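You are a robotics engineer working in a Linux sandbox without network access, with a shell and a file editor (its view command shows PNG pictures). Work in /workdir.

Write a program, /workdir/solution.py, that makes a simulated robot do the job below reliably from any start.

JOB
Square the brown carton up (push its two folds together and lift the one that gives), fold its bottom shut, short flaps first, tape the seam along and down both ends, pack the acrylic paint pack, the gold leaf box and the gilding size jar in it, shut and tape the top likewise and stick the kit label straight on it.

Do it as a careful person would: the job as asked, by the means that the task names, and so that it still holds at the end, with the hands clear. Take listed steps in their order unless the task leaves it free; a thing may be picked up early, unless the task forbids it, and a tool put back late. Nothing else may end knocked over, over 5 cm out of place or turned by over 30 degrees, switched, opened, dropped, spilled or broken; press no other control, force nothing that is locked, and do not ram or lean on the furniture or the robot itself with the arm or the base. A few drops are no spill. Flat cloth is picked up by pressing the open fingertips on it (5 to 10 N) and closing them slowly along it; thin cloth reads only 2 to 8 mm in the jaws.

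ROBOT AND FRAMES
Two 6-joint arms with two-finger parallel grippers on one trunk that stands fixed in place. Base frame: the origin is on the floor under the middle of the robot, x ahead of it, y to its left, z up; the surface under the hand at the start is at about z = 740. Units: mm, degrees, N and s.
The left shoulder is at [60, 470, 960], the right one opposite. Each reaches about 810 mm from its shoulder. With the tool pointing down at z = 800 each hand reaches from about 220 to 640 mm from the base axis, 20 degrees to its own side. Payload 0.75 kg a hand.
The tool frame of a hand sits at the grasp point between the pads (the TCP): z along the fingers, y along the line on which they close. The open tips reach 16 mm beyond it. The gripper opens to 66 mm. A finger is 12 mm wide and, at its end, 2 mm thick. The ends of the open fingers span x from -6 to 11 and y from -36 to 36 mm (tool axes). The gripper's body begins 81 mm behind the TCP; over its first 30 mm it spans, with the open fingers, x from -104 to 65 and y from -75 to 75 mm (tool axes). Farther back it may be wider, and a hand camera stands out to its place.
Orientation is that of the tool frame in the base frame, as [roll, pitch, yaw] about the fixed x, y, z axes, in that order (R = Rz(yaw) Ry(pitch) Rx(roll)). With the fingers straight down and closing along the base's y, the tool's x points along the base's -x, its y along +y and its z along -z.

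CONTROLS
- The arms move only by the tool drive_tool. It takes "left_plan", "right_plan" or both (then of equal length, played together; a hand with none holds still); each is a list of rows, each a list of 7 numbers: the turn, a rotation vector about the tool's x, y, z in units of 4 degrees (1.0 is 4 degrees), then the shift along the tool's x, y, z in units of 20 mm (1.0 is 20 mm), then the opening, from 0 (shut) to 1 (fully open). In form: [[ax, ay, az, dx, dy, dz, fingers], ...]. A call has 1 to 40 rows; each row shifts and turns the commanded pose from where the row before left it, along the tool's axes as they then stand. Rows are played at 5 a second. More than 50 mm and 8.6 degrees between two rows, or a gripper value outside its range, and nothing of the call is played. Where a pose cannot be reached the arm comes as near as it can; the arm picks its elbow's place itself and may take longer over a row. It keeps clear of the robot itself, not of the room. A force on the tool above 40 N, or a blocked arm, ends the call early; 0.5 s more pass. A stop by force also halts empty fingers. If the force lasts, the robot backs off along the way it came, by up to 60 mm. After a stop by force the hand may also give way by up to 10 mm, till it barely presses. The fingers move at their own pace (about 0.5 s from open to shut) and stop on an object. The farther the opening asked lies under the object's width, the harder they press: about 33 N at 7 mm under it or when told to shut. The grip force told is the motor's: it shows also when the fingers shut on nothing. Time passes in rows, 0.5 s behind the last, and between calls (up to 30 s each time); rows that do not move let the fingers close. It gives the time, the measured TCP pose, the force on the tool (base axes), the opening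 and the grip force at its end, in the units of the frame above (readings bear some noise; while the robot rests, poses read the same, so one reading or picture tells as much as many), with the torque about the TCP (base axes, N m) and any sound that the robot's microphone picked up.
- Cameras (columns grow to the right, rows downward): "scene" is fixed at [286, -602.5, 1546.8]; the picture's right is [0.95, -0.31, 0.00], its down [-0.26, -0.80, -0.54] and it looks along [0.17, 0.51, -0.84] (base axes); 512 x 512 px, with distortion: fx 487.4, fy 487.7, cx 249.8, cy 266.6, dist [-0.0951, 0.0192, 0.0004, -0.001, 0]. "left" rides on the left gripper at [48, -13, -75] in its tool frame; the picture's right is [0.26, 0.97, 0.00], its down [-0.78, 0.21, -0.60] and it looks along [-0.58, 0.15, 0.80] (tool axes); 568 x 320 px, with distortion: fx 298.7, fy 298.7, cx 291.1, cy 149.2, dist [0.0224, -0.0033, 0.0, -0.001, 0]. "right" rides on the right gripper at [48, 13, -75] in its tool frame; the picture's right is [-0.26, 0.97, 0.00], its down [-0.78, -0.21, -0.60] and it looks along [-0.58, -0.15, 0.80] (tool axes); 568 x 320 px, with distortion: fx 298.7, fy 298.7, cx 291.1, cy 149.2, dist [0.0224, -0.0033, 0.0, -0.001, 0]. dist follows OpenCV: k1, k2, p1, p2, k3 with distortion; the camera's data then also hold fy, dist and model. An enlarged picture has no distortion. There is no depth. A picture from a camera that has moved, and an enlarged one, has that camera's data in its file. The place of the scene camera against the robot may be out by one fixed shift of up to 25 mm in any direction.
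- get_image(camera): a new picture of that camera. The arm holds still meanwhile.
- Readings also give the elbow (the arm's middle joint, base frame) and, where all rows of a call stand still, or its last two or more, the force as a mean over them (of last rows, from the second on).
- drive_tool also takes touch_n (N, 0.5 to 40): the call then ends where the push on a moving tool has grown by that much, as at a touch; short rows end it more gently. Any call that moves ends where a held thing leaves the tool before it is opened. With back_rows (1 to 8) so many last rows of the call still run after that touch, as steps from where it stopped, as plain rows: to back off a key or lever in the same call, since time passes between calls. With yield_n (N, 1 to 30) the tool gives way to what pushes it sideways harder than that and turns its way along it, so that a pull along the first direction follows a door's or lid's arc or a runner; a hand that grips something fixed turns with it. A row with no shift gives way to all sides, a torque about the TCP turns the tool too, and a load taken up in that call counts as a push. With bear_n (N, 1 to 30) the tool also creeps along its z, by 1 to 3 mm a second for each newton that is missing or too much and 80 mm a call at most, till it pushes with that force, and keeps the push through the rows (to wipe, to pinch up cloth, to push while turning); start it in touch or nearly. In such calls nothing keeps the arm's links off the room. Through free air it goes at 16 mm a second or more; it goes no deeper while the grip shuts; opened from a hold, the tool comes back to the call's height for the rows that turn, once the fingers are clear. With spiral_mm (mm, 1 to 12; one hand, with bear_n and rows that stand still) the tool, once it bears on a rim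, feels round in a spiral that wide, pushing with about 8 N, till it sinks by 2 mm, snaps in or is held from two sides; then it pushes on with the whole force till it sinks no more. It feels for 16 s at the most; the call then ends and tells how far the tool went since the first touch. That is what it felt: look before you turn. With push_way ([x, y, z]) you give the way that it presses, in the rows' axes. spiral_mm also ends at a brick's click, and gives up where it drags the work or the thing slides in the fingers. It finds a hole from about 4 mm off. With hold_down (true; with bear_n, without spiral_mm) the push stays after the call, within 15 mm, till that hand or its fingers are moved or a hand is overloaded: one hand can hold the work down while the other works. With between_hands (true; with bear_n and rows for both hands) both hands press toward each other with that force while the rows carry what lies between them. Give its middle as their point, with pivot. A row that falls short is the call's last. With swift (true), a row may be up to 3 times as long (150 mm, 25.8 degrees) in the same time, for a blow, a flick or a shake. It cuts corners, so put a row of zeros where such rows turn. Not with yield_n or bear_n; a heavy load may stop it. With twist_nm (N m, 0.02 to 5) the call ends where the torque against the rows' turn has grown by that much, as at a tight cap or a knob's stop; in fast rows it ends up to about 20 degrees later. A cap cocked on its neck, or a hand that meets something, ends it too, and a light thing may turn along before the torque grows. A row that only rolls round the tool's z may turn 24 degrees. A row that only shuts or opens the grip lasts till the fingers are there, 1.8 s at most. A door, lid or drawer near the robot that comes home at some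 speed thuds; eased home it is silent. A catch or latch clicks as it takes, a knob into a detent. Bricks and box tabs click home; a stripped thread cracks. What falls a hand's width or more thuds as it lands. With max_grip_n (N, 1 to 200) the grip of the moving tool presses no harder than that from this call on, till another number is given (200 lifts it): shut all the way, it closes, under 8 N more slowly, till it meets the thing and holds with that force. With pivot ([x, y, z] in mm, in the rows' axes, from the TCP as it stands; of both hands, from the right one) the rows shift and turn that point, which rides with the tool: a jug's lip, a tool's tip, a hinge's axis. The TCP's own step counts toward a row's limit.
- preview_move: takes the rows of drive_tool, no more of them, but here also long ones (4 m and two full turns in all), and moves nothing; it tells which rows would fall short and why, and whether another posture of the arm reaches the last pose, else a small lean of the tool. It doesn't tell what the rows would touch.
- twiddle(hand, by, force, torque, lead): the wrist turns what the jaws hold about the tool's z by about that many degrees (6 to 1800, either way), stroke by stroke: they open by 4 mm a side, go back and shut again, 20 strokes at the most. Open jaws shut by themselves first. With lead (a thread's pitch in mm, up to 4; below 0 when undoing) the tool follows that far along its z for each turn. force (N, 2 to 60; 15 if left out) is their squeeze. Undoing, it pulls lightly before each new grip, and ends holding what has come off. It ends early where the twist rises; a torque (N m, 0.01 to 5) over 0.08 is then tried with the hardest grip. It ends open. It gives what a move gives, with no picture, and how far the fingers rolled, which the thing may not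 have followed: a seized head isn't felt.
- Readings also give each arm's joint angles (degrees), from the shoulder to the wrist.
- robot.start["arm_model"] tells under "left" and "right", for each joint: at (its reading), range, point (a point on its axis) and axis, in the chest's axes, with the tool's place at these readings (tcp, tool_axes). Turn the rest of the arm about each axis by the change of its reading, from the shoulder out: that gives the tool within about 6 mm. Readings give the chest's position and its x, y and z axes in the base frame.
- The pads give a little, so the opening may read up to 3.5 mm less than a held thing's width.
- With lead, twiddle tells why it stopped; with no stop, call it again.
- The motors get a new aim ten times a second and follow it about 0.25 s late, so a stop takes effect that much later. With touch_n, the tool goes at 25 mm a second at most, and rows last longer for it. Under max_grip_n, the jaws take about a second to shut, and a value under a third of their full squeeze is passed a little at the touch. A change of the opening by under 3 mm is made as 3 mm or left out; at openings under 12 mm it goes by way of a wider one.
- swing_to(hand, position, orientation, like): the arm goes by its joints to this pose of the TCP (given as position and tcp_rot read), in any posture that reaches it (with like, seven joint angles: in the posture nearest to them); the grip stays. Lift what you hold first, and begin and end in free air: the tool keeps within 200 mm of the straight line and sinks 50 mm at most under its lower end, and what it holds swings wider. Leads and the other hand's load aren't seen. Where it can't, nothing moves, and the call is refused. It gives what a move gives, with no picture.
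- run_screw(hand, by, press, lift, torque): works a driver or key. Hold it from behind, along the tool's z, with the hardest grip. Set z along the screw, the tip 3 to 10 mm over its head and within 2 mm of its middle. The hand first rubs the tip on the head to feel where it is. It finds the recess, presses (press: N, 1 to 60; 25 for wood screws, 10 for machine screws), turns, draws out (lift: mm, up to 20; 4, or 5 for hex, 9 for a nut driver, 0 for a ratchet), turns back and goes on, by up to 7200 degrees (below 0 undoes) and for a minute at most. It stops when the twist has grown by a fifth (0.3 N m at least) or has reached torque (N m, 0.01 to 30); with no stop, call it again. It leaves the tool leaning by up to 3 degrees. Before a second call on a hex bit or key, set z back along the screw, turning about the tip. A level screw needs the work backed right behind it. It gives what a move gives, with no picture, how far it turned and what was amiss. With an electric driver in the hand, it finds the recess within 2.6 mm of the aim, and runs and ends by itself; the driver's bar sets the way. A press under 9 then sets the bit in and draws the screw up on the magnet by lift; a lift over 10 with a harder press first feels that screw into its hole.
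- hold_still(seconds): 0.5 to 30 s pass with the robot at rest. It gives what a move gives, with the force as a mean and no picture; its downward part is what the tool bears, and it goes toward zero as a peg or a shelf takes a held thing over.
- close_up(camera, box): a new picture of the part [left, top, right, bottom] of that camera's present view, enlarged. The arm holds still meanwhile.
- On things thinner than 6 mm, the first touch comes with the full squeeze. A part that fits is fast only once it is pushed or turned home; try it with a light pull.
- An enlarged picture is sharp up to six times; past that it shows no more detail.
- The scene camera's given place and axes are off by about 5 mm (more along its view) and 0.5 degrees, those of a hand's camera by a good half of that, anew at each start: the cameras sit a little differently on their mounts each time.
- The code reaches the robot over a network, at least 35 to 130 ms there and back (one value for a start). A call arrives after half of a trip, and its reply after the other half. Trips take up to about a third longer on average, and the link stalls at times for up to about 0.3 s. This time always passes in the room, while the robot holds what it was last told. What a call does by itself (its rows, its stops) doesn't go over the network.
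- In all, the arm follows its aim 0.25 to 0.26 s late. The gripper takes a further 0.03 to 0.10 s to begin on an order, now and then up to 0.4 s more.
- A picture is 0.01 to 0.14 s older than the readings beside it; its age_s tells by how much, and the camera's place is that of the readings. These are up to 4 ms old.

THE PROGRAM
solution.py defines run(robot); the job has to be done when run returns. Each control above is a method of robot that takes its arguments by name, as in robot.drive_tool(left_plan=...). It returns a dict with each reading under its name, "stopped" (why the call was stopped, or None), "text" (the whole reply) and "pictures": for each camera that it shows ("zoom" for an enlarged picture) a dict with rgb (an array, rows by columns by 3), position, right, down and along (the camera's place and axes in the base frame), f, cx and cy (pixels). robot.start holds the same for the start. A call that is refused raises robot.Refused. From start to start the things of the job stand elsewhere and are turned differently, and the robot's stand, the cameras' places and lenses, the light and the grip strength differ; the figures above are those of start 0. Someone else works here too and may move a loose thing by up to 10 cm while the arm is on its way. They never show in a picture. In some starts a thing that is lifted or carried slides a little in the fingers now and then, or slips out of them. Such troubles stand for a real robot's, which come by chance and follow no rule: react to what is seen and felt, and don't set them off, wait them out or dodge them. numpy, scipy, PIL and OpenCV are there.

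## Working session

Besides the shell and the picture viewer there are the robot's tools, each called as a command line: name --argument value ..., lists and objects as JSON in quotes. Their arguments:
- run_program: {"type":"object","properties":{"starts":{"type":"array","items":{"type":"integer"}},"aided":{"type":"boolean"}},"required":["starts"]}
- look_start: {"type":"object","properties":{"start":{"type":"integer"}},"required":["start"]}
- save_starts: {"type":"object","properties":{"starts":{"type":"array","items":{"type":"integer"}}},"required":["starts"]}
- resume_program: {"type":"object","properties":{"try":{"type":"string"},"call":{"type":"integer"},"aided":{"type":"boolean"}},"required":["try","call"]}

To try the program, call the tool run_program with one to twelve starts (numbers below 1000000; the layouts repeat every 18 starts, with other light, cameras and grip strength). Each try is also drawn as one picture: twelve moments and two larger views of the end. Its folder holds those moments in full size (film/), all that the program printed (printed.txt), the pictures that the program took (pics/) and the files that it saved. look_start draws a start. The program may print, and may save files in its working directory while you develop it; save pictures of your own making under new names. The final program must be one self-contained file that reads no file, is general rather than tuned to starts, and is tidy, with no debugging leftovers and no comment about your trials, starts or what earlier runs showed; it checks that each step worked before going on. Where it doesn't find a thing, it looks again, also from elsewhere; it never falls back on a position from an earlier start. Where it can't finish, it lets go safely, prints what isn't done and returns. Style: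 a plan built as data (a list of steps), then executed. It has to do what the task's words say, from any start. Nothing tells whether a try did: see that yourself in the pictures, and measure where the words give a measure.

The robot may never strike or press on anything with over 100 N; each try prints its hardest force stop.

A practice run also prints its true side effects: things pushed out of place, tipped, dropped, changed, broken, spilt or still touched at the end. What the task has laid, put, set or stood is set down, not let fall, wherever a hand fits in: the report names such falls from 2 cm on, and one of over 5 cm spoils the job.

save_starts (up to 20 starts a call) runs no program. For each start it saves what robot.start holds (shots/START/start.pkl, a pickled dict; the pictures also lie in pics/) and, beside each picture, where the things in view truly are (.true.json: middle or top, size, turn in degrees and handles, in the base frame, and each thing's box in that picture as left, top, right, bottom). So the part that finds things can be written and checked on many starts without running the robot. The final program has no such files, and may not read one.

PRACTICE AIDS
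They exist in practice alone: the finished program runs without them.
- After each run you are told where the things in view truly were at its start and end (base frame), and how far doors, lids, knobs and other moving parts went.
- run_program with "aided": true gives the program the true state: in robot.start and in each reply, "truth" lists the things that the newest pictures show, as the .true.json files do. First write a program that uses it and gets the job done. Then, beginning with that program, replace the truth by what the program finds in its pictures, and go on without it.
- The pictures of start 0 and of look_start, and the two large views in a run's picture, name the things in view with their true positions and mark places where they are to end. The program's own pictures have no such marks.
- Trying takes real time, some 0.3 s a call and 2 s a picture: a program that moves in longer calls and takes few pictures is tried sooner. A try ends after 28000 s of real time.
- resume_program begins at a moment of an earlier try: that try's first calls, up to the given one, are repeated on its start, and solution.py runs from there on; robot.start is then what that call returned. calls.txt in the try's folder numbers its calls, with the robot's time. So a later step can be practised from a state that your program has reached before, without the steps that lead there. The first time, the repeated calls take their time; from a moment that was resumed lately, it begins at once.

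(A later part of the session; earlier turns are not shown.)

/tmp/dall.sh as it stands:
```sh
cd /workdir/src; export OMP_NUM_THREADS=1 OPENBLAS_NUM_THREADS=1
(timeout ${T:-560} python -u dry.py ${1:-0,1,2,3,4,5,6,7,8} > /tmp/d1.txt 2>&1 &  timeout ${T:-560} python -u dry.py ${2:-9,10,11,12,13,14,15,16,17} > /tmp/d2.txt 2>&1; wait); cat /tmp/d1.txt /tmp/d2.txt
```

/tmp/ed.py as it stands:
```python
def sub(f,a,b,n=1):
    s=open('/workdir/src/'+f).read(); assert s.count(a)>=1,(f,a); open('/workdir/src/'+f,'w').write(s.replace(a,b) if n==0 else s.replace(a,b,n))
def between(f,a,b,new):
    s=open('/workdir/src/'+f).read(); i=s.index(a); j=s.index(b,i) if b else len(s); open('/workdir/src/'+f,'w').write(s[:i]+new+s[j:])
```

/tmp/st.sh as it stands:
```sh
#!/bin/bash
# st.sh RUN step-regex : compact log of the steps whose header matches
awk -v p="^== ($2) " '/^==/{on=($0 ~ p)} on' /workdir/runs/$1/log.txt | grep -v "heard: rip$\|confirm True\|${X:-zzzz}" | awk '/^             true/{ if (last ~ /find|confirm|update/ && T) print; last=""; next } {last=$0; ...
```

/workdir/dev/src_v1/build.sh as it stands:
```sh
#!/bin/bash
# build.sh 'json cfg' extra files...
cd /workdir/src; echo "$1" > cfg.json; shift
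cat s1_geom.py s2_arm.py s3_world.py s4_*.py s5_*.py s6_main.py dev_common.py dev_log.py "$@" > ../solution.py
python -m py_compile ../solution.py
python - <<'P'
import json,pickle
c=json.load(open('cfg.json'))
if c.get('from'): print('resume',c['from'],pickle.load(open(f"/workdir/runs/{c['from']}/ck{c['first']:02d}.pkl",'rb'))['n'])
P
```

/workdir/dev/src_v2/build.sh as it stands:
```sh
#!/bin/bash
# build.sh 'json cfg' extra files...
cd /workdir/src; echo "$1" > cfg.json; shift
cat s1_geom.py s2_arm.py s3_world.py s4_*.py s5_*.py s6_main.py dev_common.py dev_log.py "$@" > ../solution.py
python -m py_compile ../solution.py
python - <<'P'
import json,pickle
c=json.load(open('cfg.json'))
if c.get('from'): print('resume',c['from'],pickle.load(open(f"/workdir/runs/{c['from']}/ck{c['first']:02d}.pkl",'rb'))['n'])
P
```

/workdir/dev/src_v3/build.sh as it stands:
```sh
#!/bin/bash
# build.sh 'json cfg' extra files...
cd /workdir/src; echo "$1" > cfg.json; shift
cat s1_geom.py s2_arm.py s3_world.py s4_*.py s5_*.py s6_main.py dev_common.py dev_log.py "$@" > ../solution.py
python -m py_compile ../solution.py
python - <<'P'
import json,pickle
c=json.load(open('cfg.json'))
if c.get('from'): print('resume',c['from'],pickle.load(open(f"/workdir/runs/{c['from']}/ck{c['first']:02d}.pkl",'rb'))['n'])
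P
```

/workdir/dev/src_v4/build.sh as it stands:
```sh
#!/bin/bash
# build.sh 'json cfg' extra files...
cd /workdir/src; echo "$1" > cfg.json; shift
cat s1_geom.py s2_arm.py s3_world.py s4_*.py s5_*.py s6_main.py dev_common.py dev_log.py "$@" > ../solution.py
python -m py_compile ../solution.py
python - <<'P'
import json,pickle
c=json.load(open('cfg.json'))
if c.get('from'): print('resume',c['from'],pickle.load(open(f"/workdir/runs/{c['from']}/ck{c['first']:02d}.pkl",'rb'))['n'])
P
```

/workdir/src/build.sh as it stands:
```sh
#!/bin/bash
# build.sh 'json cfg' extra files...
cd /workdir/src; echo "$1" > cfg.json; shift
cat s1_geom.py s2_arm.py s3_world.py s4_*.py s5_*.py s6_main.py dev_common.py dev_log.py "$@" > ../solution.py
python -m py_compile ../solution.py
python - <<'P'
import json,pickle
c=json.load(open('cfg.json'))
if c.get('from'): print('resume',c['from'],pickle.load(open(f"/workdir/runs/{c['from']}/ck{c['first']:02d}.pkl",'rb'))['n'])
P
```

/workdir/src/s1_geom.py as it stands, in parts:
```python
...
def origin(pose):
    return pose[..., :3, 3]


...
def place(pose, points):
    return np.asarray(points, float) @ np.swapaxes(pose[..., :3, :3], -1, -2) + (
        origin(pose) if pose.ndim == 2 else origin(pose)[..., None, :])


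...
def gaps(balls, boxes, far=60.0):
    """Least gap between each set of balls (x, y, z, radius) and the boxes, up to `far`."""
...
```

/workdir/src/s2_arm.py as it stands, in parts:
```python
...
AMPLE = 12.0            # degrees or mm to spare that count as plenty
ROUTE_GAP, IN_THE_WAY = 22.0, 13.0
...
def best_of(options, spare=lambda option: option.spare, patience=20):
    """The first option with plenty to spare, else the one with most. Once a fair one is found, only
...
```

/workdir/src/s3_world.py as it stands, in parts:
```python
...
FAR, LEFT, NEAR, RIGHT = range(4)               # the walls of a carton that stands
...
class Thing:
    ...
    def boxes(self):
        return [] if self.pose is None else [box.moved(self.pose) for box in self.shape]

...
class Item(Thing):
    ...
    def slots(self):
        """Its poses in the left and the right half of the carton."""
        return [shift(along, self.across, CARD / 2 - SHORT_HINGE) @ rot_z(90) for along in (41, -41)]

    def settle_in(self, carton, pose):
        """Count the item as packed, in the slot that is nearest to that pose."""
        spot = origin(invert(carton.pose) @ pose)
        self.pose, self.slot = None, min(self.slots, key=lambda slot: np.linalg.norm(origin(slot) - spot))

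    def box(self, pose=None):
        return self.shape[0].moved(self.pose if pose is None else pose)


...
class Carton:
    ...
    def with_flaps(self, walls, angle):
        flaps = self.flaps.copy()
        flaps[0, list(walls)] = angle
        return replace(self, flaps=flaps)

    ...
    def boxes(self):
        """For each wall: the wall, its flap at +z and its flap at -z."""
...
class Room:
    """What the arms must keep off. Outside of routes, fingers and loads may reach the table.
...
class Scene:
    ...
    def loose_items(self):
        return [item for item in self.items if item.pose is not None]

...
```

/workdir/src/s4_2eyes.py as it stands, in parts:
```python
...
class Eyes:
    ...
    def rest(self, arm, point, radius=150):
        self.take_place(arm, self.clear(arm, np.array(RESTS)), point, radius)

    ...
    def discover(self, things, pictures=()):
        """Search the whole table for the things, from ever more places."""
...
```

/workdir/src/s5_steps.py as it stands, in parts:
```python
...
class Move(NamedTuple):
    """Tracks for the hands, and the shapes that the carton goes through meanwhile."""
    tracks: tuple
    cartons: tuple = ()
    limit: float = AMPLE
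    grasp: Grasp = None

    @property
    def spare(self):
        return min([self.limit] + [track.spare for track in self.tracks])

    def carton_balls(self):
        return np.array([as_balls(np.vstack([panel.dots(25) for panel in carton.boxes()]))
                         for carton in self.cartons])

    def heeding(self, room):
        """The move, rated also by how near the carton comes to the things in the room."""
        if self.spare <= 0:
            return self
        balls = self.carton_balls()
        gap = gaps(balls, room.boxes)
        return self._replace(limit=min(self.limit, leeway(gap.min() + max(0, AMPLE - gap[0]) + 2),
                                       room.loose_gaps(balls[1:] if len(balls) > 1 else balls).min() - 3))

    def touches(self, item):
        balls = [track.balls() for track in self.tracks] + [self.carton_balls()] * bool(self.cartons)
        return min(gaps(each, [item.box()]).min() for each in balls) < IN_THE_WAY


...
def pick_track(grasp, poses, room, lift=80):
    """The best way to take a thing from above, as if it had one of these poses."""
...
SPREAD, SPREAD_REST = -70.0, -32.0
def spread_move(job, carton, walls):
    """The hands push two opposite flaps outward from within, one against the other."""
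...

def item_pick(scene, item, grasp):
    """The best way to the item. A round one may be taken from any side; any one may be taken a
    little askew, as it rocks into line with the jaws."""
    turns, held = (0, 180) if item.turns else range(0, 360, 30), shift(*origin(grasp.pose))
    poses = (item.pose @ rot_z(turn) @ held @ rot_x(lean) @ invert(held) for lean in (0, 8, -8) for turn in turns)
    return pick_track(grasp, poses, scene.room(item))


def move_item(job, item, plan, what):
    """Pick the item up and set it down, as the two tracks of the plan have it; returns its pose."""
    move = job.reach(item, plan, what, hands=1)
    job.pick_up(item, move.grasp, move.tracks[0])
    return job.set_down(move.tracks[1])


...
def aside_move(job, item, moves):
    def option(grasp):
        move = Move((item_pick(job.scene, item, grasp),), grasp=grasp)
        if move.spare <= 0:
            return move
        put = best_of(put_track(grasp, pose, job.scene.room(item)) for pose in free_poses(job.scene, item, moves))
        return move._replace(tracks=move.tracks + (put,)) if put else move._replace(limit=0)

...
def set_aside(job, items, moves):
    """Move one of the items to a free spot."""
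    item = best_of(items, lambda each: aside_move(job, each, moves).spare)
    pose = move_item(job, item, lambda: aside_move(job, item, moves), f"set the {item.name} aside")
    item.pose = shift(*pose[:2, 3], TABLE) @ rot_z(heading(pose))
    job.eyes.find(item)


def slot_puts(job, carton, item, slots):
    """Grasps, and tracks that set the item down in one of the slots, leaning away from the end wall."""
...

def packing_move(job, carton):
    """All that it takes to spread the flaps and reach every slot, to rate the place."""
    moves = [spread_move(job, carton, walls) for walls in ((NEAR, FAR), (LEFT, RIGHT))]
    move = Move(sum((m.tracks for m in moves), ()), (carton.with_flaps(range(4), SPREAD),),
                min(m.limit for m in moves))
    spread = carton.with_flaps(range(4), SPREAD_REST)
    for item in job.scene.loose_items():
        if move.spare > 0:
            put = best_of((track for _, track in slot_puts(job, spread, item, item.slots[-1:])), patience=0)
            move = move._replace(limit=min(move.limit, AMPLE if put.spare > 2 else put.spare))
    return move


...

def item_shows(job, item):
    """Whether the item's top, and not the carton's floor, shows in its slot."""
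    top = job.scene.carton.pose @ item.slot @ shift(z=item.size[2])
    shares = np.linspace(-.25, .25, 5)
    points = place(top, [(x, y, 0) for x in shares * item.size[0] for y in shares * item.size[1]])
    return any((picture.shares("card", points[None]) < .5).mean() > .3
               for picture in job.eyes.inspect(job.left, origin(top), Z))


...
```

```bash
cd /workdir/src; cat > /tmp/e4.py <<'E'
exec(open('/tmp/ed.py').read())
f='s5_steps.py'
sub(f,'''    grasp: Grasp = None

''','''    grasp: Grasp = None
    cramps: Callable = None     # tells of an item whether it would be hard to get at afterwards

''')
sub(f,'''        return min(gaps(each, [item.box()]).min() for each in balls) < IN_THE_WAY
''','''        return (min(gaps(each, [item.box()]).min() for each in balls) < IN_THE_WAY
                or bool(self.cramps and self.cramps(item)))
''')
sub(f,'def item_pick(scene, item, grasp):','def item_pick(item, grasp, room):')
sub(f,'    return pick_track(grasp, poses, scene.room(item))','    return pick_track(grasp, poses, room)')
sub(f,'''item_pick(job.scene, item, grasp),), grasp=grasp)''','''item_pick(item, grasp, job.scene.room(item)),), grasp=grasp)''')
between(f,'def packing_move','def item_shows','''def stowing_move(job, carton, item):
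    """The best way to take the item and set it into the carton."""
    room = Room(job.scene.boxes(carton, item) + carton.boxes())

    def option(grasp, put):
        return Move((item_pick(item, grasp, room), put) if put.spare > 0 else (put,), grasp=grasp)

    return best_of(itertools.starmap(option, slot_puts(job, carton, item, item.slots)))


def packing_move(job, carton):
    """All that it takes to spread the flaps and reach every slot, to rate the place."""
    moves = [spread_move(job, carton, walls) for walls in ((NEAR, FAR), (LEFT, RIGHT))]
    spread = carton.with_flaps(range(4), SPREAD_REST)
    move = Move(sum((m.tracks for m in moves), ()), (carton.with_flaps(range(4), SPREAD),),
                min(m.limit for m in moves), cramps=lambda item: stowing_move(job, spread, item).spare < 1)
    for item in job.scene.loose_items():
        if move.spare > 0:
            put = best_of((track for _, track in slot_puts(job, spread, item, item.slots[-1:])), patience=0)
            move = move._replace(limit=min(move.limit, AMPLE if put.spare > 2 else put.spare - 1))
    return move


def pack_item(job, index):
    item, carton = job.scene.items[index], job.scene.carton
    if item.pose is None:
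        job.eyes.discover([item])
        item.slot = None
    job.eyes.rest(job.right, origin(carton.pose))
    if stowing_move(job, carton, item).spare <= 0:
        set_aside(job, [item], [])
    item.settle_in(carton, move_item(job, item, lambda: stowing_move(job, carton, item), f"pack the {item.name}"))


''')
E
python /tmp/e4.py;  T=570 /tmp/dall.sh 15,8,12,13,16 5,17,2 | sed "s/'ARMS[^']*', //g; s/, 'ARMS[^']*'//g"
```

```text
15 ok 120s sim 862s arms -15 (tape the top/finishr) [(377, -180, -90)] ['lay the fla/square: 5 lim 5', 'ASIDE@lay the f', 'ASIDE@stand it ', 'ASIDE@stand it ']
8 ok 33s sim 822s arms -15 (tape the bottom/finishr) [(375, -120, -90)] ['lay the fla/square: 5 lim 5', 'ASIDE@lay the f', 'ASIDE@stand it ']
12 ok 128s sim 860s arms -15 (tape the bottom/finishr) [(375, -180, -90)] ['lay it on i/turn t: 5 lim 5', 'ASIDE@lay it on', 'ASIDE@lay it on', 'ASIDE@stand it ', 'stand it to/set th: 1 l:box[581  40 777]ball37@in']
13 ok 80s sim 812s arms -15 (tape the bottom/finishr) [(375, -150, -90)] ['lay the fla/square: 5 lim 5', 'ASIDE@lay the f', 'square the /square: 5 lim 5', 'ASIDE@stand it ']
16 ok 50s sim 764s arms -15 (tape the bottom/finishr) [(377, -130, -90)] ['ARMS tape the top/finishr -15']
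5 ok 68s sim 805s arms -15 (tape the bottom/finishr) [(370, -130, -90)] ['ASIDE@stand it ', 'draw it ove/shut a: 5 r:q2=62@leave']
17 ok 252s sim 818s arms -15 (tape the top/finishr) [(375, -130, -90)] ['lay the fla/square: 1 l:box[-32   0 768]ball14@take lim 5', 'ASIDE@lay the f', 'lay the fla/square: 1 l:box[-32   0 768]ball14@take', 'ASIDE@stand it ']
2 ok 129s sim 834s arms -15 (tape the top/finishr) [(335, -110, -90)] ['lay the fla/square: 2 lim 2', 'ASIDE@lay the f', 'lay it on i/turn t: 5 l:table@move lim 5', 'ASIDE@lay it on', 'ASIDE@lay it on']
```

```bash
cd /workdir/src; df -h /workdir | tail -1; du -sh ../runs; ./build.sh '{"rec":1,"setbacks":5}'
```

```text
/dev/vda        252G  4.9G   77G   7% /
3.5G	../runs
```

run_program --starts '[90,91,92,93,94,95]' --aided true

```text
start 90: the program ran to its end; ended at 2202 s after 1062 calls; force stops 0; side effects: none; picture: runs/096_start90/film.png
truly, at the start (base frame, mm): brown carton middle [408.0, -153.0, 742.0], turned -72.0 degrees; acrylic paint pack middle [326.0, 235.0, 754.0], turned -7.0 degrees; brown carton inside top [366.0, -167.0, 818.0], turned -72.0 degrees; gold leaf box middle [314.0, 110.0, 756.0], turned 82.0 degrees; gilding size jar middle [406.0, 82.0, 760.0], turned -163.0 degrees; kit label middle [539.0, 114.0, 815.0], turned -102.0 degrees; brown carton left bottom flap middle [318.0, -151.0, 748.0], turned to 0.0 degrees (shut 90.0, open 0.0); brown carton front bottom flap middle [324.0, -181.0, 742.0], turned to 0.0 degrees (shut 90.0, open 0.0); brown carton left wall middle [399.0, -124.0, 748.0], turned to 2.0 degrees (shut 90.0, open 0.0); label feeder middle [564.0, 108.0, 777.0], turned -102.0 degrees; brown carton back bottom flap middle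 [370.0, -323.0, 751.0], turned to 0.0 degrees (shut 90.0, open 0.0); brown carton left top flap middle [480.0, -98.0, 748.0], turned to 0.0 degrees (shut 90.0, open 0.0); brown carton front top flap middle [493.0, -126.0, 742.0], turned to 0.0 degrees (shut 90.0, open 0.0); brown carton back wall middle [455.0, -296.0, 751.0], turned to 178.0 degrees (shut 90.0, open 0.0); brown carton right bottom flap middle [383.0, -351.0, 744.0], turned to -0.0 degrees (shut 90.0, open 0.0); brown carton right wall middle [464.0, -324.0, 744.0], turned to 2.0 degrees (shut 90.0, open 0.0)
truly, at the end (base frame, mm): brown carton middle [446.0, -107.0, 792.0], turned -65.0 degrees; kit label middle [354.0, -163.0, 845.0], turned -154.0 degrees; brown carton right top flap middle [405.0, -206.0, 839.0], turned to 89.9 degrees (shut 90.0, open 0.0); brown carton right wall middle [423.0, -240.0, 792.0], turned to 87.4 degrees (shut 90.0, open 0.0); brown carton back top flap middle [344.0, -162.0, 843.0], turned to 90.2 degrees (shut 90.0, open 0.0); red tape gun middle [470.0, -557.0, 769.0], turned 35.0 degrees; brown carton front top flap middle [411.0, -123.0, 843.0], turned to 90.2 degrees (shut 90.0, open 0.0); brown carton back wall middle [309.0, -178.0, 792.0], turned to 92.6 degrees (shut 90.0, open 0.0); brown carton left top flap middle [350.0, -80.0, 839.0], turned to 89.9 degrees (shut 90.0, open 0.0)
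truly, parts that move: brown carton left bottom flap turns from 90 (shut) to 0 (open) degrees: 0 at the start, 0 to 113.1 on the way, 89.7 at the end; brown carton front bottom flap turns from 90 (shut) to 0 (open) degrees: 0 at the start, -1.3 to 90.3 on the way, 90 at the end; brown carton left wall turns from 90 (shut) to 0 (open) degrees: 2 at the start, 2 to 132.9 on the way, 87.4 at the end; brown carton back bottom flap turns from 90 (shut) to 0 (open) degrees: 0 at the start, -0.2 to 90.3 on the way, 90 at the end; brown carton left top flap turns from 90 (shut) to 0 (open) degrees: 0 at the start, -62.5 to 118.6 on the way, 89.9 at the end; brown carton front top flap turns from 90 (shut) to 0 (open) degrees: 0 at the start, -66.8 to 90.3 on the way, 90.2 at the end; brown carton back wall turns from 90 (shut) to 0 (open) degrees: 178 at the start, 47.1 to 178 on the way, 92.6 at the end; brown carton right bottom flap turns from 90 (shut) to 0 (open) degrees: -0 at the start, -0 to 123.4 on the way, 89.7 at the end
Setback at 'lay the flat carton ready': a move was stopped: stopped in row 6 (left hand): the held thing left the tool; the commanded pose is now the measured one
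Setback at 'pack the gold leaf box': cannot find the gold leaf box
Setback at 'pack the gold leaf box': cannot find the gold leaf box
Setback at 'pack the gold leaf box': cannot find the gold leaf box

start 91: the program ran to its end; ended at 1345 s after 648 calls; force stops 0; side effects: none; picture: runs/096_start91/film.png
truly, at the start (base frame, mm): brown carton middle [537.0, -142.0, 742.0], turned -95.0 degrees; acrylic paint pack middle [425.0, 234.0, 754.0], turned 60.0 degrees; brown carton inside top [492.0, -138.0, 818.0], turned -95.0 degrees; gold leaf box middle [480.0, 84.0, 756.0], turned 150.0 degrees; gilding size jar middle [600.0, 207.0, 760.0], turned 169.0 degrees; kit label middle [646.0, 70.0, 815.0], turned -104.0 degrees; brown carton back bottom flap middle [434.0, -283.0, 751.0], turned to 0.0 degrees (shut 90.0, open 0.0); brown carton front bottom flap middle [448.0, -134.0, 742.0], turned to 0.0 degrees (shut 90.0, open 0.0); brown carton left bottom flap middle [455.0, -104.0, 748.0], turned to 0.0 degrees (shut 90.0, open 0.0); brown carton right bottom flap middle [435.0, -313.0, 744.0], turned to -0.0 degrees (shut 90.0, open 0.0); brown carton back wall middle [523.0, -291.0, 751.0], turned to 178.0 degrees (shut 90.0, open 0.0); brown carton left wall middle [540.0, -112.0, 748.0], turned to 2.0 degrees (shut 90.0, open 0.0); brown carton right wall middle [520.0, -322.0, 744.0], turned to 2.0 degrees (shut 90.0, open 0.0); label feeder middle [671.0, 64.0, 777.0], turned -104.0 degrees; brown carton back top flap middle [611.0, -300.0, 751.0], turned to 0.0 degrees (shut 90.0, open 0.0); brown carton front top flap middle [625.0, -151.0, 742.0], turned to 0.0 degrees (shut 90.0, open 0.0)
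truly, at the end (base frame, mm): brown carton middle [409.0, -101.0, 895.0], turned -90.0 degrees; acrylic paint pack middle [425.0, 234.0, 754.0], turned 60.0 degrees; gold leaf box middle [392.0, 412.0, 756.0], turned 180.0 degrees; gilding size jar middle [600.0, 207.0, 760.0], turned 169.0 degrees; kit label middle [646.0, 70.0, 815.0], turned -104.0 degrees; brown carton front top flap middle [320.0, -101.0, 895.0], turned to 0.6 degrees (shut 90.0, open 0.0); brown carton right top flap middle [323.0, -208.0, 819.0], turned to 0.0 degrees (shut 90.0, open 0.0); brown carton left top flap middle [325.0, 5.0, 818.0], turned to 0.2 degrees (shut 90.0, open 0.0); brown carton front bottom flap middle [460.0, -102.0, 857.0], turned to 89.6 degrees (shut 90.0, open 0.0); brown carton right wall middle [408.0, -209.0, 819.0], turned to 89.4 degrees (shut 90.0, open 0.0); brown carton left wall middle [410.0, 5.0, 818.0], turned to 89.4 degrees (shut 90.0, open 0.0); brown carton back top flap middle [320.0, -102.0, 743.0], turned to 1.2 degrees (shut 90.0, open 0.0); brown carton back wall middle [409.0, -103.0, 742.0], turned to 90.6 degrees (shut 90.0, open 0.0); brown carton back bottom flap middle [460.0, -103.0, 780.0], turned to 90.2 degrees (shut 90.0, open 0.0)
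truly, parts that move: brown carton back bottom flap turns from 90 (shut) to 0 (open) degrees: 0 at the start, -0.5 to 90.3 on the way, 90.2 at the end; brown carton front bottom flap turns from 90 (shut) to 0 (open) degrees: 0 at the start, 0 to 89.7 on the way, 89.6 at the end; brown carton left bottom flap turns from 90 (shut) to 0 (open) degrees: 0 at the start, 0 to 116.2 on the way, 89.9 at the end; brown carton right bottom flap turns from 90 (shut) to 0 (open) degrees: -0 at the start, -0 to 125.2 on the way, 89.9 at the end; brown carton back wall turns from 90 (shut) to 0 (open) degrees: 178 at the start, 48.7 to 178 on the way, 90.6 at the end; brown carton left wall turns from 90 (shut) to 0 (open) degrees: 2 at the start, 2 to 131.3 on the way, 89.4 at the end; brown carton right wall turns from 90 (shut) to 0 (open) degrees: 2 at the start, 2 to 131.3 on the way, 89.4 at the end; brown carton back top flap turns from 90 (shut) to 0 (open) degrees: 0 at the start, -1.1 to 2.1 on the way, 1.2 at the end
Setback at 'square the carton up': a move was stopped: stopped in row 6 (left hand): the held thing left the tool; the commanded pose is now the measured one
Setback at 'stand it bottom up': it has not worked
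Setback at 'fold the long bottom flaps': no room or reach to fold the long flaps
Setback at 'fold the long bottom flaps': no room or reach to fold the long flaps
Setback at 'tape the bottom': a move was stopped: stopped in row 6 (right hand): the held thing left the tool; the commanded pose is now the measured one
Setback at 'stand it top up': no room or reach to turn the carton

start 92: the program ran to its end; ended at 1655 s after 809 calls; force stops 0; side effects: none; picture: runs/096_start92/film.png
truly, at the start (base frame, mm): brown carton middle [363.0, -90.0, 742.0], turned -73.0 degrees; acrylic paint pack middle [340.0, 204.0, 754.0], turned -18.0 degrees; brown carton inside top [321.0, -102.0, 818.0], turned -73.0 degrees; gold leaf box middle [315.0, 95.0, 756.0], turned 180.0 degrees; gilding size jar middle [337.0, 316.0, 760.0], turned -67.0 degrees; kit label middle [470.0, 132.0, 815.0], turned -104.0 degrees; label feeder middle [495.0, 126.0, 777.0], turned -104.0 degrees; brown carton left bottom flap middle [273.0, -85.0, 748.0], turned to 0.0 degrees (shut 90.0, open 0.0); brown carton front bottom flap middle [278.0, -115.0, 742.0], turned to 0.0 degrees (shut 90.0, open 0.0); brown carton left wall middle [355.0, -61.0, 748.0], turned to 2.0 degrees (shut 90.0, open 0.0); brown carton left top flap middle [436.0, -36.0, 748.0], turned to 0.0 degrees (shut 90.0, open 0.0); brown carton back bottom flap middle [321.0, -259.0, 751.0], turned to 0.0 degrees (shut 90.0, open 0.0); brown carton front top flap middle [448.0, -64.0, 742.0], turned to 0.0 degrees (shut 90.0, open 0.0); brown carton back wall middle [406.0, -233.0, 751.0], turned to 178.0 degrees (shut 90.0, open 0.0); brown carton back top flap middle [491.0, -208.0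, 751.0], turned to 0.0 degrees (shut 90.0, open 0.0)
truly, at the end (base frame, mm): brown carton middle [442.0, -111.0, 792.0], turned -64.0 degrees; kit label middle [346.0, -161.0, 845.0], turned -154.0 degrees; brown carton right top flap middle [403.0, -208.0, 839.0], turned to 89.9 degrees (shut 90.0, open 0.0); red tape gun middle [474.0, -433.0, 769.0], turned 28.0 degrees; brown carton right wall middle [420.0, -242.0, 792.0], turned to 88.7 degrees (shut 90.0, open 0.0); brown carton back top flap middle [339.0, -164.0, 843.0], turned to 90.2 degrees (shut 90.0, open 0.0); brown carton front top flap middle [408.0, -127.0, 843.0], turned to 90.2 degrees (shut 90.0, open 0.0); brown carton back wall middle [305.0, -180.0, 792.0], turned to 91.3 degrees (shut 90.0, open 0.0); brown carton left top flap middle [345.0, -83.0, 839.0], turned to 89.9 degrees (shut 90.0, open 0.0)
truly, parts that move: brown carton left bottom flap turns from 90 (shut) to 0 (open) degrees: 0 at the start, 0 to 116.1 on the way, 89.7 at the end; brown carton front bottom flap turns from 90 (shut) to 0 (open) degrees: 0 at the start, 0 to 90.3 on the way, 90 at the end; brown carton left wall turns from 90 (shut) to 0 (open) degrees: 2 at the start, 2 to 132.2 on the way, 88.7 at the end; brown carton left top flap turns from 90 (shut) to 0 (open) degrees: 0 at the start, -62.6 to 118 on the way, 89.9 at the end; brown carton back bottom flap turns from 90 (shut) to 0 (open) degrees: 0 at the start, -0.2 to 90.3 on the way, 90 at the end; brown carton front top flap turns from 90 (shut) to 0 (open) degrees: 0 at the start, -63.8 to 90.3 on the way, 90.2 at the end; brown carton back wall turns from 90 (shut) to 0 (open) degrees: 178 at the start, 47.8 to 178 on the way, 91.3 at the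 end; brown carton back top flap turns from 90 (shut) to 0 (open) degrees: 0 at the start, -64.6 to 90.3 on the way, 90.2 at the end

start 93: the program ran to its end; ended at 1536 s after 740 calls; force stops 0; side effects: none; picture: runs/096_start93/film.png
truly, at the start (base frame, mm): acrylic paint pack middle [390.0, 236.0, 754.0], turned -79.0 degrees; brown carton inside top [329.0, -139.0, 818.0], turned -62.0 degrees; gold leaf box middle [362.0, 87.0, 756.0], turned -61.0 degrees; gilding size jar middle [454.0, 45.0, 760.0], turned 97.0 degrees; kit label middle [533.0, 109.0, 815.0], turned -88.0 degrees; brown carton left wall middle [354.0, -92.0, 748.0], turned to 2.0 degrees (shut 90.0, open 0.0); brown carton left bottom flap middle [279.0, -132.0, 748.0], turned to 0.0 degrees (shut 90.0, open 0.0); brown carton front bottom flap middle [290.0, -160.0, 742.0], turned to 0.0 degrees (shut 90.0, open 0.0); label feeder middle [559.0, 110.0, 777.0], turned -88.0 degrees; brown carton left top flap middle [428.0, -51.0, 748.0], turned to 0.0 degrees (shut 90.0, open 0.0); brown carton front top flap middle [446.0, -76.0, 742.0], turned to 0.0 degrees (shut 90.0, open 0.0); brown carton back wall middle [439.0, -250.0, 751.0], turned to 178.0 degrees (shut 90.0, open 0.0); brown carton back bottom flap middle [361.0, -292.0, 751.0], turned to 0.0 degrees (shut 90.0, open 0.0); brown carton right wall middle [454.0, -277.0, 744.0], turned to 2.0 degrees (shut 90.0, open 0.0); brown carton right bottom flap middle [379.0, -317.0, 744.0], turned to -0.0 degrees (shut 90.0, open 0.0); brown carton back top flap middle [517.0, -208.0, 751.0], turned to 0.0 degrees (shut 90.0, open 0.0)
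truly, at the end (base frame, mm): brown carton middle [447.0, -115.0, 792.0], turned -65.0 degrees; acrylic paint pack middle [358.0, -114.0, 761.0], turned -154.0 degrees; gold leaf box middle [367.0, -195.0, 763.0], turned -155.0 degrees; gilding size jar middle [435.0, -166.0, 768.0], turned 31.0 degrees; kit label middle [533.0, 109.0, 815.0], turned -88.0 degrees; brown carton front top flap middle [421.0, -127.0, 868.0], turned to 48.5 degrees (shut 90.0, open 0.0); brown carton left top flap middle [350.0, -87.0, 840.0], turned to 88.1 degrees (shut 90.0, open 0.0); brown carton back top flap middle [335.0, -172.0, 869.0], turned to 48.3 degrees (shut 90.0, open 0.0); brown carton left wall middle [333.0, -53.0, 792.0], turned to 88.4 degrees (shut 90.0, open 0.0); brown carton right top flap middle [406.0, -212.0, 840.0], turned to 88.1 degrees (shut 90.0, open 0.0); brown carton back wall middle [309.0, -184.0, 793.0], turned to 91.6 degrees (shut 90.0, open 0.0); brown carton left bottom flap middle [350.0, -87.0, 745.0], turned to 89.7 degrees (shut 90.0, open 0.0); brown carton right wall middle [423.0, -246.0, 792.0], turned to 88.4 degrees (shut 90.0, open 0.0); brown carton front bottom flap middle [412.0, -131.0, 742.0], turned to 90.0 degrees (shut 90.0, open 0.0); label feeder middle [559.0, 110.0, 777.0], turned -88.0 degrees; brown carton back bottom flap middle [344.0, -168.0, 742.0], turned to 90.0 degrees (shut 90.0, open 0.0)
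truly, parts that move: brown carton left wall turns from 90 (shut) to 0 (open) degrees: 2 at the start, 2 to 132 on the way, 88.4 at the end; brown carton left bottom flap turns from 90 (shut) to 0 (open) degrees: 0 at the start, 0 to 122.9 on the way, 89.7 at the end; brown carton front bottom flap turns from 90 (shut) to 0 (open) degrees: 0 at the start, -1.5 to 90.3 on the way, 90 at the end; brown carton left top flap turns from 90 (shut) to 0 (open) degrees: 0 at the start, -60.8 to 117.3 on the way, 88.1 at the end; brown carton front top flap turns from 90 (shut) to 0 (open) degrees: 0 at the start, -62.1 to 86 on the way, 48.5 at the end; brown carton back wall turns from 90 (shut) to 0 (open) degrees: 178 at the start, 48 to 178 on the way, 91.6 at the end; brown carton back bottom flap turns from 90 (shut) to 0 (open) degrees: 0 at the start, -1.5 to 90.3 on the way, 90 at the end; brown carton right wall turns from 90 (shut) to 0 (open) degrees: 2 at the start, 2 to 132 on the way, 88.4 at the end
Setback at 'tape the top': no room or reach to tape the seam
Setback at 'draw it over for taping': no room or reach to shut and tape the carton
Setback at 'draw it over for taping': no room or reach to shut and tape the carton
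Setback at 'draw it over for taping': no room or reach to shut and tape the carton
Setback at 'draw it over for taping': no room or reach to shut and tape the carton
Not done: draw it over for taping
Not done: fold the short top flaps
Not done: fold the long top flaps
Not done: tape the top
Not done: have the tape gun back in its place
Not done: make room for the label
Not done: stick the label on
Not done: take the hands clear

start 94: the program ran to its end; ended at 1363 s after 706 calls; force stops 0; side effects: none; picture: runs/096_start94/film.png
truly, at the start (base frame, mm): brown carton middle [474.0, -163.0, 742.0], turned -94.0 degrees; acrylic paint pack middle [449.0, 241.0, 754.0], turned -100.0 degrees; brown carton inside top [429.0, -160.0, 818.0], turned -94.0 degrees; gold leaf box middle [330.0, 33.0, 756.0], turned 97.0 degrees; gilding size jar middle [418.0, 95.0, 760.0], turned 103.0 degrees; kit label middle [555.0, 90.0, 815.0], turned -90.0 degrees; brown carton back wall middle [464.0, -312.0, 751.0], turned to 178.0 degrees (shut 90.0, open 0.0); brown carton back bottom flap middle [375.0, -306.0, 751.0], turned to 0.0 degrees (shut 90.0, open 0.0); brown carton right wall middle [462.0, -343.0, 744.0], turned to 2.0 degrees (shut 90.0, open 0.0); brown carton front bottom flap middle [385.0, -157.0, 742.0], turned to 0.0 degrees (shut 90.0, open 0.0); brown carton right bottom flap middle [377.0, -337.0, 744.0], turned to -0.0 degrees (shut 90.0, open 0.0); brown carton left wall middle [476.0, -133.0, 748.0], turned to 2.0 degrees (shut 90.0, open 0.0); brown carton left bottom flap middle [391.0, -127.0, 748.0], turned to 0.0 degrees (shut 90.0, open 0.0); brown carton back top flap middle [553.0, -318.0, 751.0], turned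 to 0.0 degrees (shut 90.0, open 0.0); brown carton right top flap middle [547.0, -348.0, 744.0], turned to -0.0 degrees (shut 90.0, open 0.0); brown carton front top flap middle [563.0, -169.0, 742.0], turned to 0.0 degrees (shut 90.0, open 0.0)
truly, at the end (base frame, mm): brown carton middle [443.0, -119.0, 792.0], turned -66.0 degrees; acrylic paint pack middle [350.0, -118.0, 761.0], turned -156.0 degrees; brown carton inside top [373.0, -150.0, 748.0], turned -66.0 degrees; gold leaf box middle [363.0, -201.0, 763.0], turned -158.0 degrees; kit label middle [555.0, 90.0, 815.0], turned -90.0 degrees; brown carton front top flap middle [416.0, -131.0, 867.0], turned to 50.6 degrees (shut 90.0, open 0.0); brown carton back top flap middle [332.0, -174.0, 868.0], turned to 49.6 degrees (shut 90.0, open 0.0); brown carton left top flap middle [348.0, -89.0, 840.0], turned to 88.6 degrees (shut 90.0, open 0.0); brown carton right top flap middle [401.0, -216.0, 840.0], turned to 88.5 degrees (shut 90.0, open 0.0); brown carton left wall middle [331.0, -55.0, 792.0], turned to 87.9 degrees (shut 90.0, open 0.0); brown carton back wall middle [305.0, -186.0, 793.0], turned to 92.1 degrees (shut 90.0, open 0.0); brown carton right wall middle [417.0, -251.0, 792.0], turned to 87.9 degrees (shut 90.0, open 0.0); brown carton front bottom flap middle [408.0, -135.0, 742.0], turned to 89.9 degrees (shut 90.0, open 0.0); brown carton back bottom flap middle [340.0, -171.0, 742.0], turned to 90.0 degrees (shut 90.0, open 0.0); label feeder middle [581.0, 90.0, 777.0], turned -90.0 degrees
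truly, parts that move: brown carton back wall turns from 90 (shut) to 0 (open) degrees: 178 at the start, 48 to 178 on the way, 92.1 at the end; brown carton back bottom flap turns from 90 (shut) to 0 (open) degrees: 0 at the start, 0 to 90.3 on the way, 90 at the end; brown carton right wall turns from 90 (shut) to 0 (open) degrees: 2 at the start, 2 to 132 on the way, 87.9 at the end; brown carton front bottom flap turns from 90 (shut) to 0 (open) degrees: 0 at the start, -0.5 to 90.3 on the way, 89.9 at the end; brown carton right bottom flap turns from 90 (shut) to 0 (open) degrees: -0 at the start, -0 to 126.1 on the way, 89.7 at the end; brown carton left wall turns from 90 (shut) to 0 (open) degrees: 2 at the start, 2 to 132 on the way, 87.9 at the end; brown carton left bottom flap turns from 90 (shut) to 0 (open) degrees: 0 at the start, 0 to 117.5 on the way, 89.7 at the end; brown carton back top flap turns from 90 (shut) to 0 (open) degrees: 0 at the start, -63 to 85.4 on the way, 49.6 at the end
Setback at 'push its folds together and lift the one that gives': the fold does not give
Setback at 'tape the top': no room or reach to tape the seam
Setback at 'draw it over for taping': no room or reach to shut and tape the carton
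Setback at 'draw it over for taping': no room or reach to shut and tape the carton
Setback at 'draw it over for taping': no room or reach to shut and tape the carton
Setback at 'draw it over for taping': no room or reach to shut and tape the carton

start 95: the program ran to its end; ended at 1782 s after 783 calls; force stops 0; side effects: none; picture: runs/096_start95/film.png
truly, at the start (base frame, mm): brown carton middle [427.0, -45.0, 742.0], turned -103.0 degrees; acrylic paint pack middle [480.0, 208.0, 754.0], turned 167.0 degrees; brown carton inside top [384.0, -35.0, 818.0], turned -103.0 degrees; gold leaf box middle [347.0, 184.0, 756.0], turned 24.0 degrees; gilding size jar middle [326.0, 301.0, 760.0], turned 150.0 degrees; kit label middle [601.0, 156.0, 815.0], turned -96.0 degrees; brown carton front bottom flap middle [341.0, -24.0, 742.0], turned to 0.0 degrees (shut 90.0, open 0.0); brown carton left bottom flap middle [352.0, 4.0, 748.0], turned to 0.0 degrees (shut 90.0, open 0.0); brown carton back bottom flap middle [307.0, -170.0, 751.0], turned to 0.0 degrees (shut 90.0, open 0.0); brown carton left wall middle [434.0, -16.0, 748.0], turned to 2.0 degrees (shut 90.0, open 0.0); brown carton back wall middle [393.0, -191.0, 751.0], turned to 178.0 degrees (shut 90.0, open 0.0); brown carton left top flap middle [517.0, -35.0, 748.0], turned to 0.0 degrees (shut 90.0, open 0.0); brown carton front top flap middle [514.0, -65.0, 742.0], turned to 0.0 degrees (shut 90.0, open 0.0); brown carton back top flap middle [479.0, -211.0, 751.0], turned to 0.0 degrees (shut 90.0, open 0.0); label feeder middle [627.0, 153.0, 777.0], turned -96.0 degrees; red tape gun middle [527.0, -394.0, 769.0], turned 23.0 degrees
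truly, at the end (base frame, mm): brown carton middle [439.0, -130.0, 792.0], turned -68.0 degrees; acrylic paint pack middle [355.0, -127.0, 761.0], turned 23.0 degrees; gold leaf box middle [357.0, -205.0, 763.0], turned -164.0 degrees; gilding size jar middle [423.0, -180.0, 768.0], turned -37.0 degrees; kit label middle [601.0, 156.0, 815.0], turned -96.0 degrees; brown carton right top flap middle [393.0, -226.0, 840.0], turned to 88.6 degrees (shut 90.0, open 0.0); brown carton back top flap middle [324.0, -183.0, 869.0], turned to 46.4 degrees (shut 90.0, open 0.0); brown carton right wall middle [409.0, -261.0, 792.0], turned to 87.5 degrees (shut 90.0, open 0.0); brown carton front top flap middle [413.0, -141.0, 869.0], turned to 47.4 degrees (shut 90.0, open 0.0); brown carton back wall middle [299.0, -194.0, 793.0], turned to 92.5 degrees (shut 90.0, open 0.0); brown carton right bottom flap middle [393.0, -226.0, 746.0], turned to 89.7 degrees (shut 90.0, open 0.0); brown carton left top flap middle [344.0, -98.0, 840.0], turned to 88.6 degrees (shut 90.0, open 0.0); red tape gun middle [532.0, -398.0, 769.0], turned 23.0 degrees; brown carton back bottom flap middle [334.0, -179.0, 742.0], turned to 89.9 degrees (shut 90.0, open 0.0); label feeder middle [627.0, 153.0, 777.0], turned -96.0 degrees; brown carton left wall middle [328.0, -63.0, 792.0], turned to 87.5 degrees (shut 90.0, open 0.0)
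truly, parts that move: brown carton front bottom flap turns from 90 (shut) to 0 (open) degrees: 0 at the start, 0 to 90.3 on the way, 89.9 at the end; brown carton left bottom flap turns from 90 (shut) to 0 (open) degrees: 0 at the start, 0 to 121.3 on the way, 89.7 at the end; brown carton back bottom flap turns from 90 (shut) to 0 (open) degrees: 0 at the start, -0.8 to 90.3 on the way, 89.9 at the end; brown carton left wall turns from 90 (shut) to 0 (open) degrees: 2 at the start, 2 to 134.3 on the way, 87.5 at the end; brown carton back wall turns from 90 (shut) to 0 (open) degrees: 178 at the start, 45.7 to 178 on the way, 92.5 at the end; brown carton left top flap turns from 90 (shut) to 0 (open) degrees: 0 at the start, -63.2 to 120.7 on the way, 88.6 at the end; brown carton front top flap turns from 90 (shut) to 0 (open) degrees: 0 at the start, -63.8 to 82.7 on the way, 47.4 at the end; brown carton back top flap turns from 90 (shut) to 0 (open) degrees: 0 at the start, -62.8 to 80.4 on the way, 46.4 at the end
Setback at 'tape the bottom': it has not worked
Setback at 'spread the short flaps': it has not worked
Setback at 'tape the top': no room or reach to tape the seam
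Setback at 'draw it over for taping': no room or reach to shut and tape the carton
Setback at 'draw it over for taping': no room or reach to shut and tape the carton
Setback at 'draw it over for taping': no room or reach to shut and tape the carton
```

```bash
cd /workdir; for s in 90 93 94 95; do echo "--- $s"; X="heard: rip" W=135 /tmp/st.sh 096_start$s '16|17|18|19' | grep -v " fold \| lift \| seat \| round \| down \| open \| take \|catch" | sed 's/tilt 0 //; s/\] \[90 90 90 90\]/]/' | head -14; done
```

```text
--- 90
== 16 draw it over for taping (call 838, t 1734)
 857 move l [252 -141 894] e[-0.6 0.3 0.1] r0.1 F[0 12 0] w2.4 | r [486 -178 893] e[-1 0.6 -0.7] r0.1 F[-14 -6 -2] w2.4
 858 find None [134/150 d0.8 n1 p3] up [369.5 -159.3 792.2] az 126.8 sh 92 fl [-7 -35 -8 -35] [90 90 85 90]
 878 find None [85/86 d0.8 n1 p3] up [369.2 -157.5 792.2] az 126.2 sh 93 fl [-7 76 -10 76] [90 90 85 90]
 896 press r [393 -145 834] e[4 -2.3 0.4] r0.8 F[0 -1 5] w65.6
 900 update None [111/115 d0.7 n1 p3] up [369.4 -157.5 792.2] az 126.5 sh 93 fl [-16 88 76 88] [90 90 85 90]
 913 update None [83/91 d1.4 n1 p3] up [382.8 -150.2 792.2] az 116.4 sh 93 fl [66 88 40 88] [90 90 85 90]
 925 press l [347 -98 854] e[-3.5 -1.3 1.8] r0.7 F[5 -7 7] w51.2
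 925 find None [76/79 d1.1 n1 p3] up [378.8 -147.6 792.2] az 116.1 sh 94 fl [90 90 90 90] [90 90 85 90]
== 19 tape the top (call 928, t 1926)
 929 confirm False [112/148 d0.8 n1 p2] tape gun [464.1 -554.2] 37 err [0.1 1.9] 0.7
 931 find None [195/249 d0.5 n12 p2] tape gun [463.9 -555.5] 35 err [-0.1 0.6] -0.6
 937 confirm False [111/149 d0.8 n1 p2] tape gun [463.7 -554.5] 37 err [-0.2 1.7] 0.9
 939 find None [199/248 d0.5 n12 p2] tape gun [464 -555.6] 36 err [0 0.5] -0.5
--- 93
== 16 draw it over for taping (call 609, t 1250)
 613 confirm False [129/145 d1.1 n1 p3] up [339.9 -16.3 792.2] az 104.6 sh 92 fl [-32 -36 -37 -36]
 616 find None [129/145 d1.1 n17 p3] up [340.2 -16.3 792.2] az 104.7 sh 92 fl [-32 -37 -37 -36]
 635 move l [255 -140 894] e[2 1.6 0.4] r0.5 F[-2 11 5] w2.4 | r [488 -179 893] e[0.6 -0.7 -1.2] r0.3 F[-14 -4 1] w2.4
 637 find None [108/113 d0.9 n1 p3] up [372.1 -159.1 792.2] az 125.9 sh 91 fl [-7 -34 -8 -36]
 658 find None [90/91 d0.7 n1 p3] up [372.3 -158.6 792.2] az 125.6 sh 92 fl [-7 76 -10 76]
 676 press r [394 -144 835] e[0.9 -0 1.6] r0.3 F[2 1 5] w65.5
 680 update None [110/115 d0.7 n1 p3] up [369.2 -154.3 792.2] az 125.4 sh 92 fl [-18 88 76 88]
 693 update None [81/87 d0.9 n1 p3] up [382.2 -146.3 792.2] az 115.9 sh 92 fl [66 88 42 88]
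 705 press l [346 -94 855] e[-4.4 -1.3 3.4] r0.7 F[3 -6 9] w51.2
 705 find None [89/93 d1.0 n1 p3] up [380.5 -143.9 792.2] az 115.9 sh 92 fl [90 90 90 90]
== 19 tape the top (call 708, t 1451)
!! Setback at 'tape the top': no room or reach to tape the seam
 true up [377.6 -149.5 792.2] az 115.2 sh 92 fl [86 90 84 90] [0 0 0 0]
--- 94
== 16 draw it over for taping (call 586, t 1105)
 603 move l [250 -140 893] e[-2.3 1 -1.4] r0.5 F[-2 10 2] w2.4 | r [487 -181 895] e[-0.7 -2.4 1.1] r0.3 F[-13 -2 1] w2.3
 607 find None [88/94 d0.9 n1 p3] up [371.1 -158.8 792.2] az 125.9 sh 92 fl [-7 -35 -8 -35]
 628 find None [114/117 d0.9 n1 p3] up [371 -159.3 792.2] az 125.7 sh 93 fl [-7 76 -10 76]
 646 press r [392 -146 836] e[0.5 -1 2.4] r0.3 F[1 -1 5] w65.5
 650 update None [78/88 d1.0 n10 p3] up [368.2 -157.6 792.2] az 124.7 sh 91 fl [-16 88 76 88]
 663 update None [103/112 d1.2 n1 p3] up [383.8 -148.9 792.2] az 115.4 sh 93 fl [66 88 45 88]
 675 press l [346 -99 854] e[-6.8 -4.1 2.2] r1.0 F[5 -10 7] w52.9
 675 find None [230/243 d0.5 n2 p2] up [381.6 -148.8 792.2] az 114.1 sh 92 fl [90 90 90 90]
== 19 tape the top (call 681, t 1295)
!! Setback at 'tape the top': no room or reach to tape the seam
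 true up [374.5 -152.9 792.2] az 113.8 sh 92 fl [87 90 85 90] [0 0 90 0]
 683 away r [411 -201 1047] e[-1.6 -0.8 -0.1] r0.5 F[0 0 -4] w65.8
 684 away l [353 -94 897] e[0 1 -4.6] r0.4 F[2 0 -6] w64.7
--- 95
== 16 draw it over for taping (call 661, t 1503)
 679 move l [252 -140 891] e[-0.7 1.8 -3] r0.9 F[0 10 3] w2.2 | r [489 -182 893] e[1.8 -3.2 -1.1] r0.6 F[-15 -2 1] w2.2
 684 find None [123/141 d0.9 n17 p3] up [369.7 -160.7 792.2] az 127.2 sh 93 fl [-9 -35 -7 -37] [85 90 85 90]
 705 find None [267/295 d0.5 n2 p3] up [370.3 -160.6 792.2] az 127.2 sh 92 fl [-9 76 -7 76] [85 90 85 90]
 727 press r [388 -142 835] e[-2.1 3.4 1.7] r0.5 F[0 1 5] w65.9
 731 update None [126/139 d1.2 n8 p3] up [370.7 -161.2 792.2] az 126.2 sh 91 fl [-15 88 44 88] [85 90 85 90]
 744 update None [120/148 d1.0 n19 p3] up [369.8 -159.7 792.2] az 112.7 sh 93 fl [16 88 42 88] [85 90 85 90]
 756 press l [338 -106 858] e[-3.5 -1.7 6] r0.4 F[0 -1 8] w50.3
 756 find None [85/102 d1.2 n11 p3] up [369.6 -158.9 792.2] az 112.7 sh 93 fl [90 90 90 90] [85 90 85 90]
== 19 tape the top (call 759, t 1713)
!! Setback at 'tape the top': no room or reach to tape the seam
 true up [368.6 -161.8 792.4] az 112.2 sh 92 fl [83 90 80 90] [0 0 90 0]
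 761 away r [445 -269 923] e[-7.5 -3.2 -3.3] r0.9 F[7 -1 -5] w26.3
 762 away l [343 -105 905] e[1.8 -1 3.4] r0.5 F[1 0 -5] w62.5
```

```bash
cd /workdir/src; ./build.sh '{"from":"096_start93","first":18,"upto":19,"setbacks":0,"snap":["leave","fold","shut","in"],"split":["leave"],"chunk":1,"mute":["near"],"zoom":[130,200,290,360],"q":1}'
```

```text
resume 096_start93 661
```

resume_program --try "096_start93" --call 661 --aided true

```text
start 93: the program ran to its end; ended at 1458 s after 59 calls; force stops 0; side effects: kit carton back top is still touched; kit carton front top is still touched; picture: runs/097_start93/film.png
truly, at the start (base frame, mm): acrylic paint pack middle [390.0, 236.0, 754.0], turned -79.0 degrees; brown carton inside top [329.0, -139.0, 818.0], turned -62.0 degrees; gold leaf box middle [362.0, 87.0, 756.0], turned -61.0 degrees; gilding size jar middle [454.0, 45.0, 760.0], turned 97.0 degrees; kit label middle [533.0, 109.0, 815.0], turned -88.0 degrees; brown carton left wall middle [354.0, -92.0, 748.0], turned to 2.0 degrees (shut 90.0, open 0.0); brown carton left bottom flap middle [279.0, -132.0, 748.0], turned to 0.0 degrees (shut 90.0, open 0.0); brown carton front bottom flap middle [290.0, -160.0, 742.0], turned to 0.0 degrees (shut 90.0, open 0.0); label feeder middle [559.0, 110.0, 777.0], turned -88.0 degrees; brown carton left top flap middle [428.0, -51.0, 748.0], turned to 0.0 degrees (shut 90.0, open 0.0); brown carton front top flap middle [446.0, -76.0, 742.0], turned to 0.0 degrees (shut 90.0, open 0.0); brown carton back wall middle [439.0, -250.0, 751.0], turned to 178.0 degrees (shut 90.0, open 0.0); brown carton back bottom flap middle [361.0, -292.0, 751.0], turned to 0.0 degrees (shut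 90.0, open 0.0); brown carton right wall middle [454.0, -277.0, 744.0], turned to 2.0 degrees (shut 90.0, open 0.0); brown carton right bottom flap middle [379.0, -317.0, 744.0], turned to -0.0 degrees (shut 90.0, open 0.0); brown carton back top flap middle [517.0, -208.0, 751.0], turned to 0.0 degrees (shut 90.0, open 0.0)
truly, at the end (base frame, mm): brown carton middle [447.0, -117.0, 792.0], turned -65.0 degrees; kit label middle [533.0, 109.0, 815.0], turned -88.0 degrees; brown carton left top flap middle [349.0, -89.0, 840.0], turned to 89.5 degrees (shut 90.0, open 0.0); brown carton right top flap middle [407.0, -214.0, 840.0], turned to 89.4 degrees (shut 90.0, open 0.0); brown carton back top flap middle [344.0, -170.0, 849.0], turned to 81.3 degrees (shut 90.0, open 0.0); brown carton left wall middle [332.0, -55.0, 792.0], turned to 88.4 degrees (shut 90.0, open 0.0); brown carton front top flap middle [412.0, -133.0, 847.0], turned to 84.2 degrees (shut 90.0, open 0.0); brown carton right wall middle [424.0, -248.0, 792.0], turned to 88.4 degrees (shut 90.0, open 0.0); brown carton back wall middle [310.0, -186.0, 792.0], turned to 91.6 degrees (shut 90.0, open 0.0); brown carton back bottom flap middle [344.0, -170.0, 742.0], turned to 90.0 degrees (shut 90.0, open 0.0); red tape gun middle [437.0, -471.0, 769.0], turned -13.0 degrees; label feeder middle [559.0, 110.0, 777.0], turned -88.0 degrees; leaflet middle [768.0, -245.0, 873.0], turned -101.0 degrees
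truly, parts that move: brown carton left wall turns from 90 (shut) to 0 (open) degrees: 2 at the start, 2 to 132 on the way, 88.4 at the end; brown carton left bottom flap turns from 90 (shut) to 0 (open) degrees: 0 at the start, 0 to 122.9 on the way, 89.7 at the end; brown carton front bottom flap turns from 90 (shut) to 0 (open) degrees: 0 at the start, -1.5 to 90.3 on the way, 90 at the end; brown carton left top flap turns from 90 (shut) to 0 (open) degrees: 0 at the start, -60.8 to 117.3 on the way, 89.5 at the end; brown carton front top flap turns from 90 (shut) to 0 (open) degrees: 0 at the start, -62.1 to 84.2 on the way, 84.2 at the end; brown carton back wall turns from 90 (shut) to 0 (open) degrees: 178 at the start, 48 to 178 on the way, 91.6 at the end; brown carton back bottom flap turns from 90 (shut) to 0 (open) degrees: 0 at the start, -1.5 to 90.3 on the way, 90 at the end; brown carton right wall turns from 90 (shut) to 0 (open) degrees: 2 at the start, 2 to 132 on the way, 88.4 at the end
```

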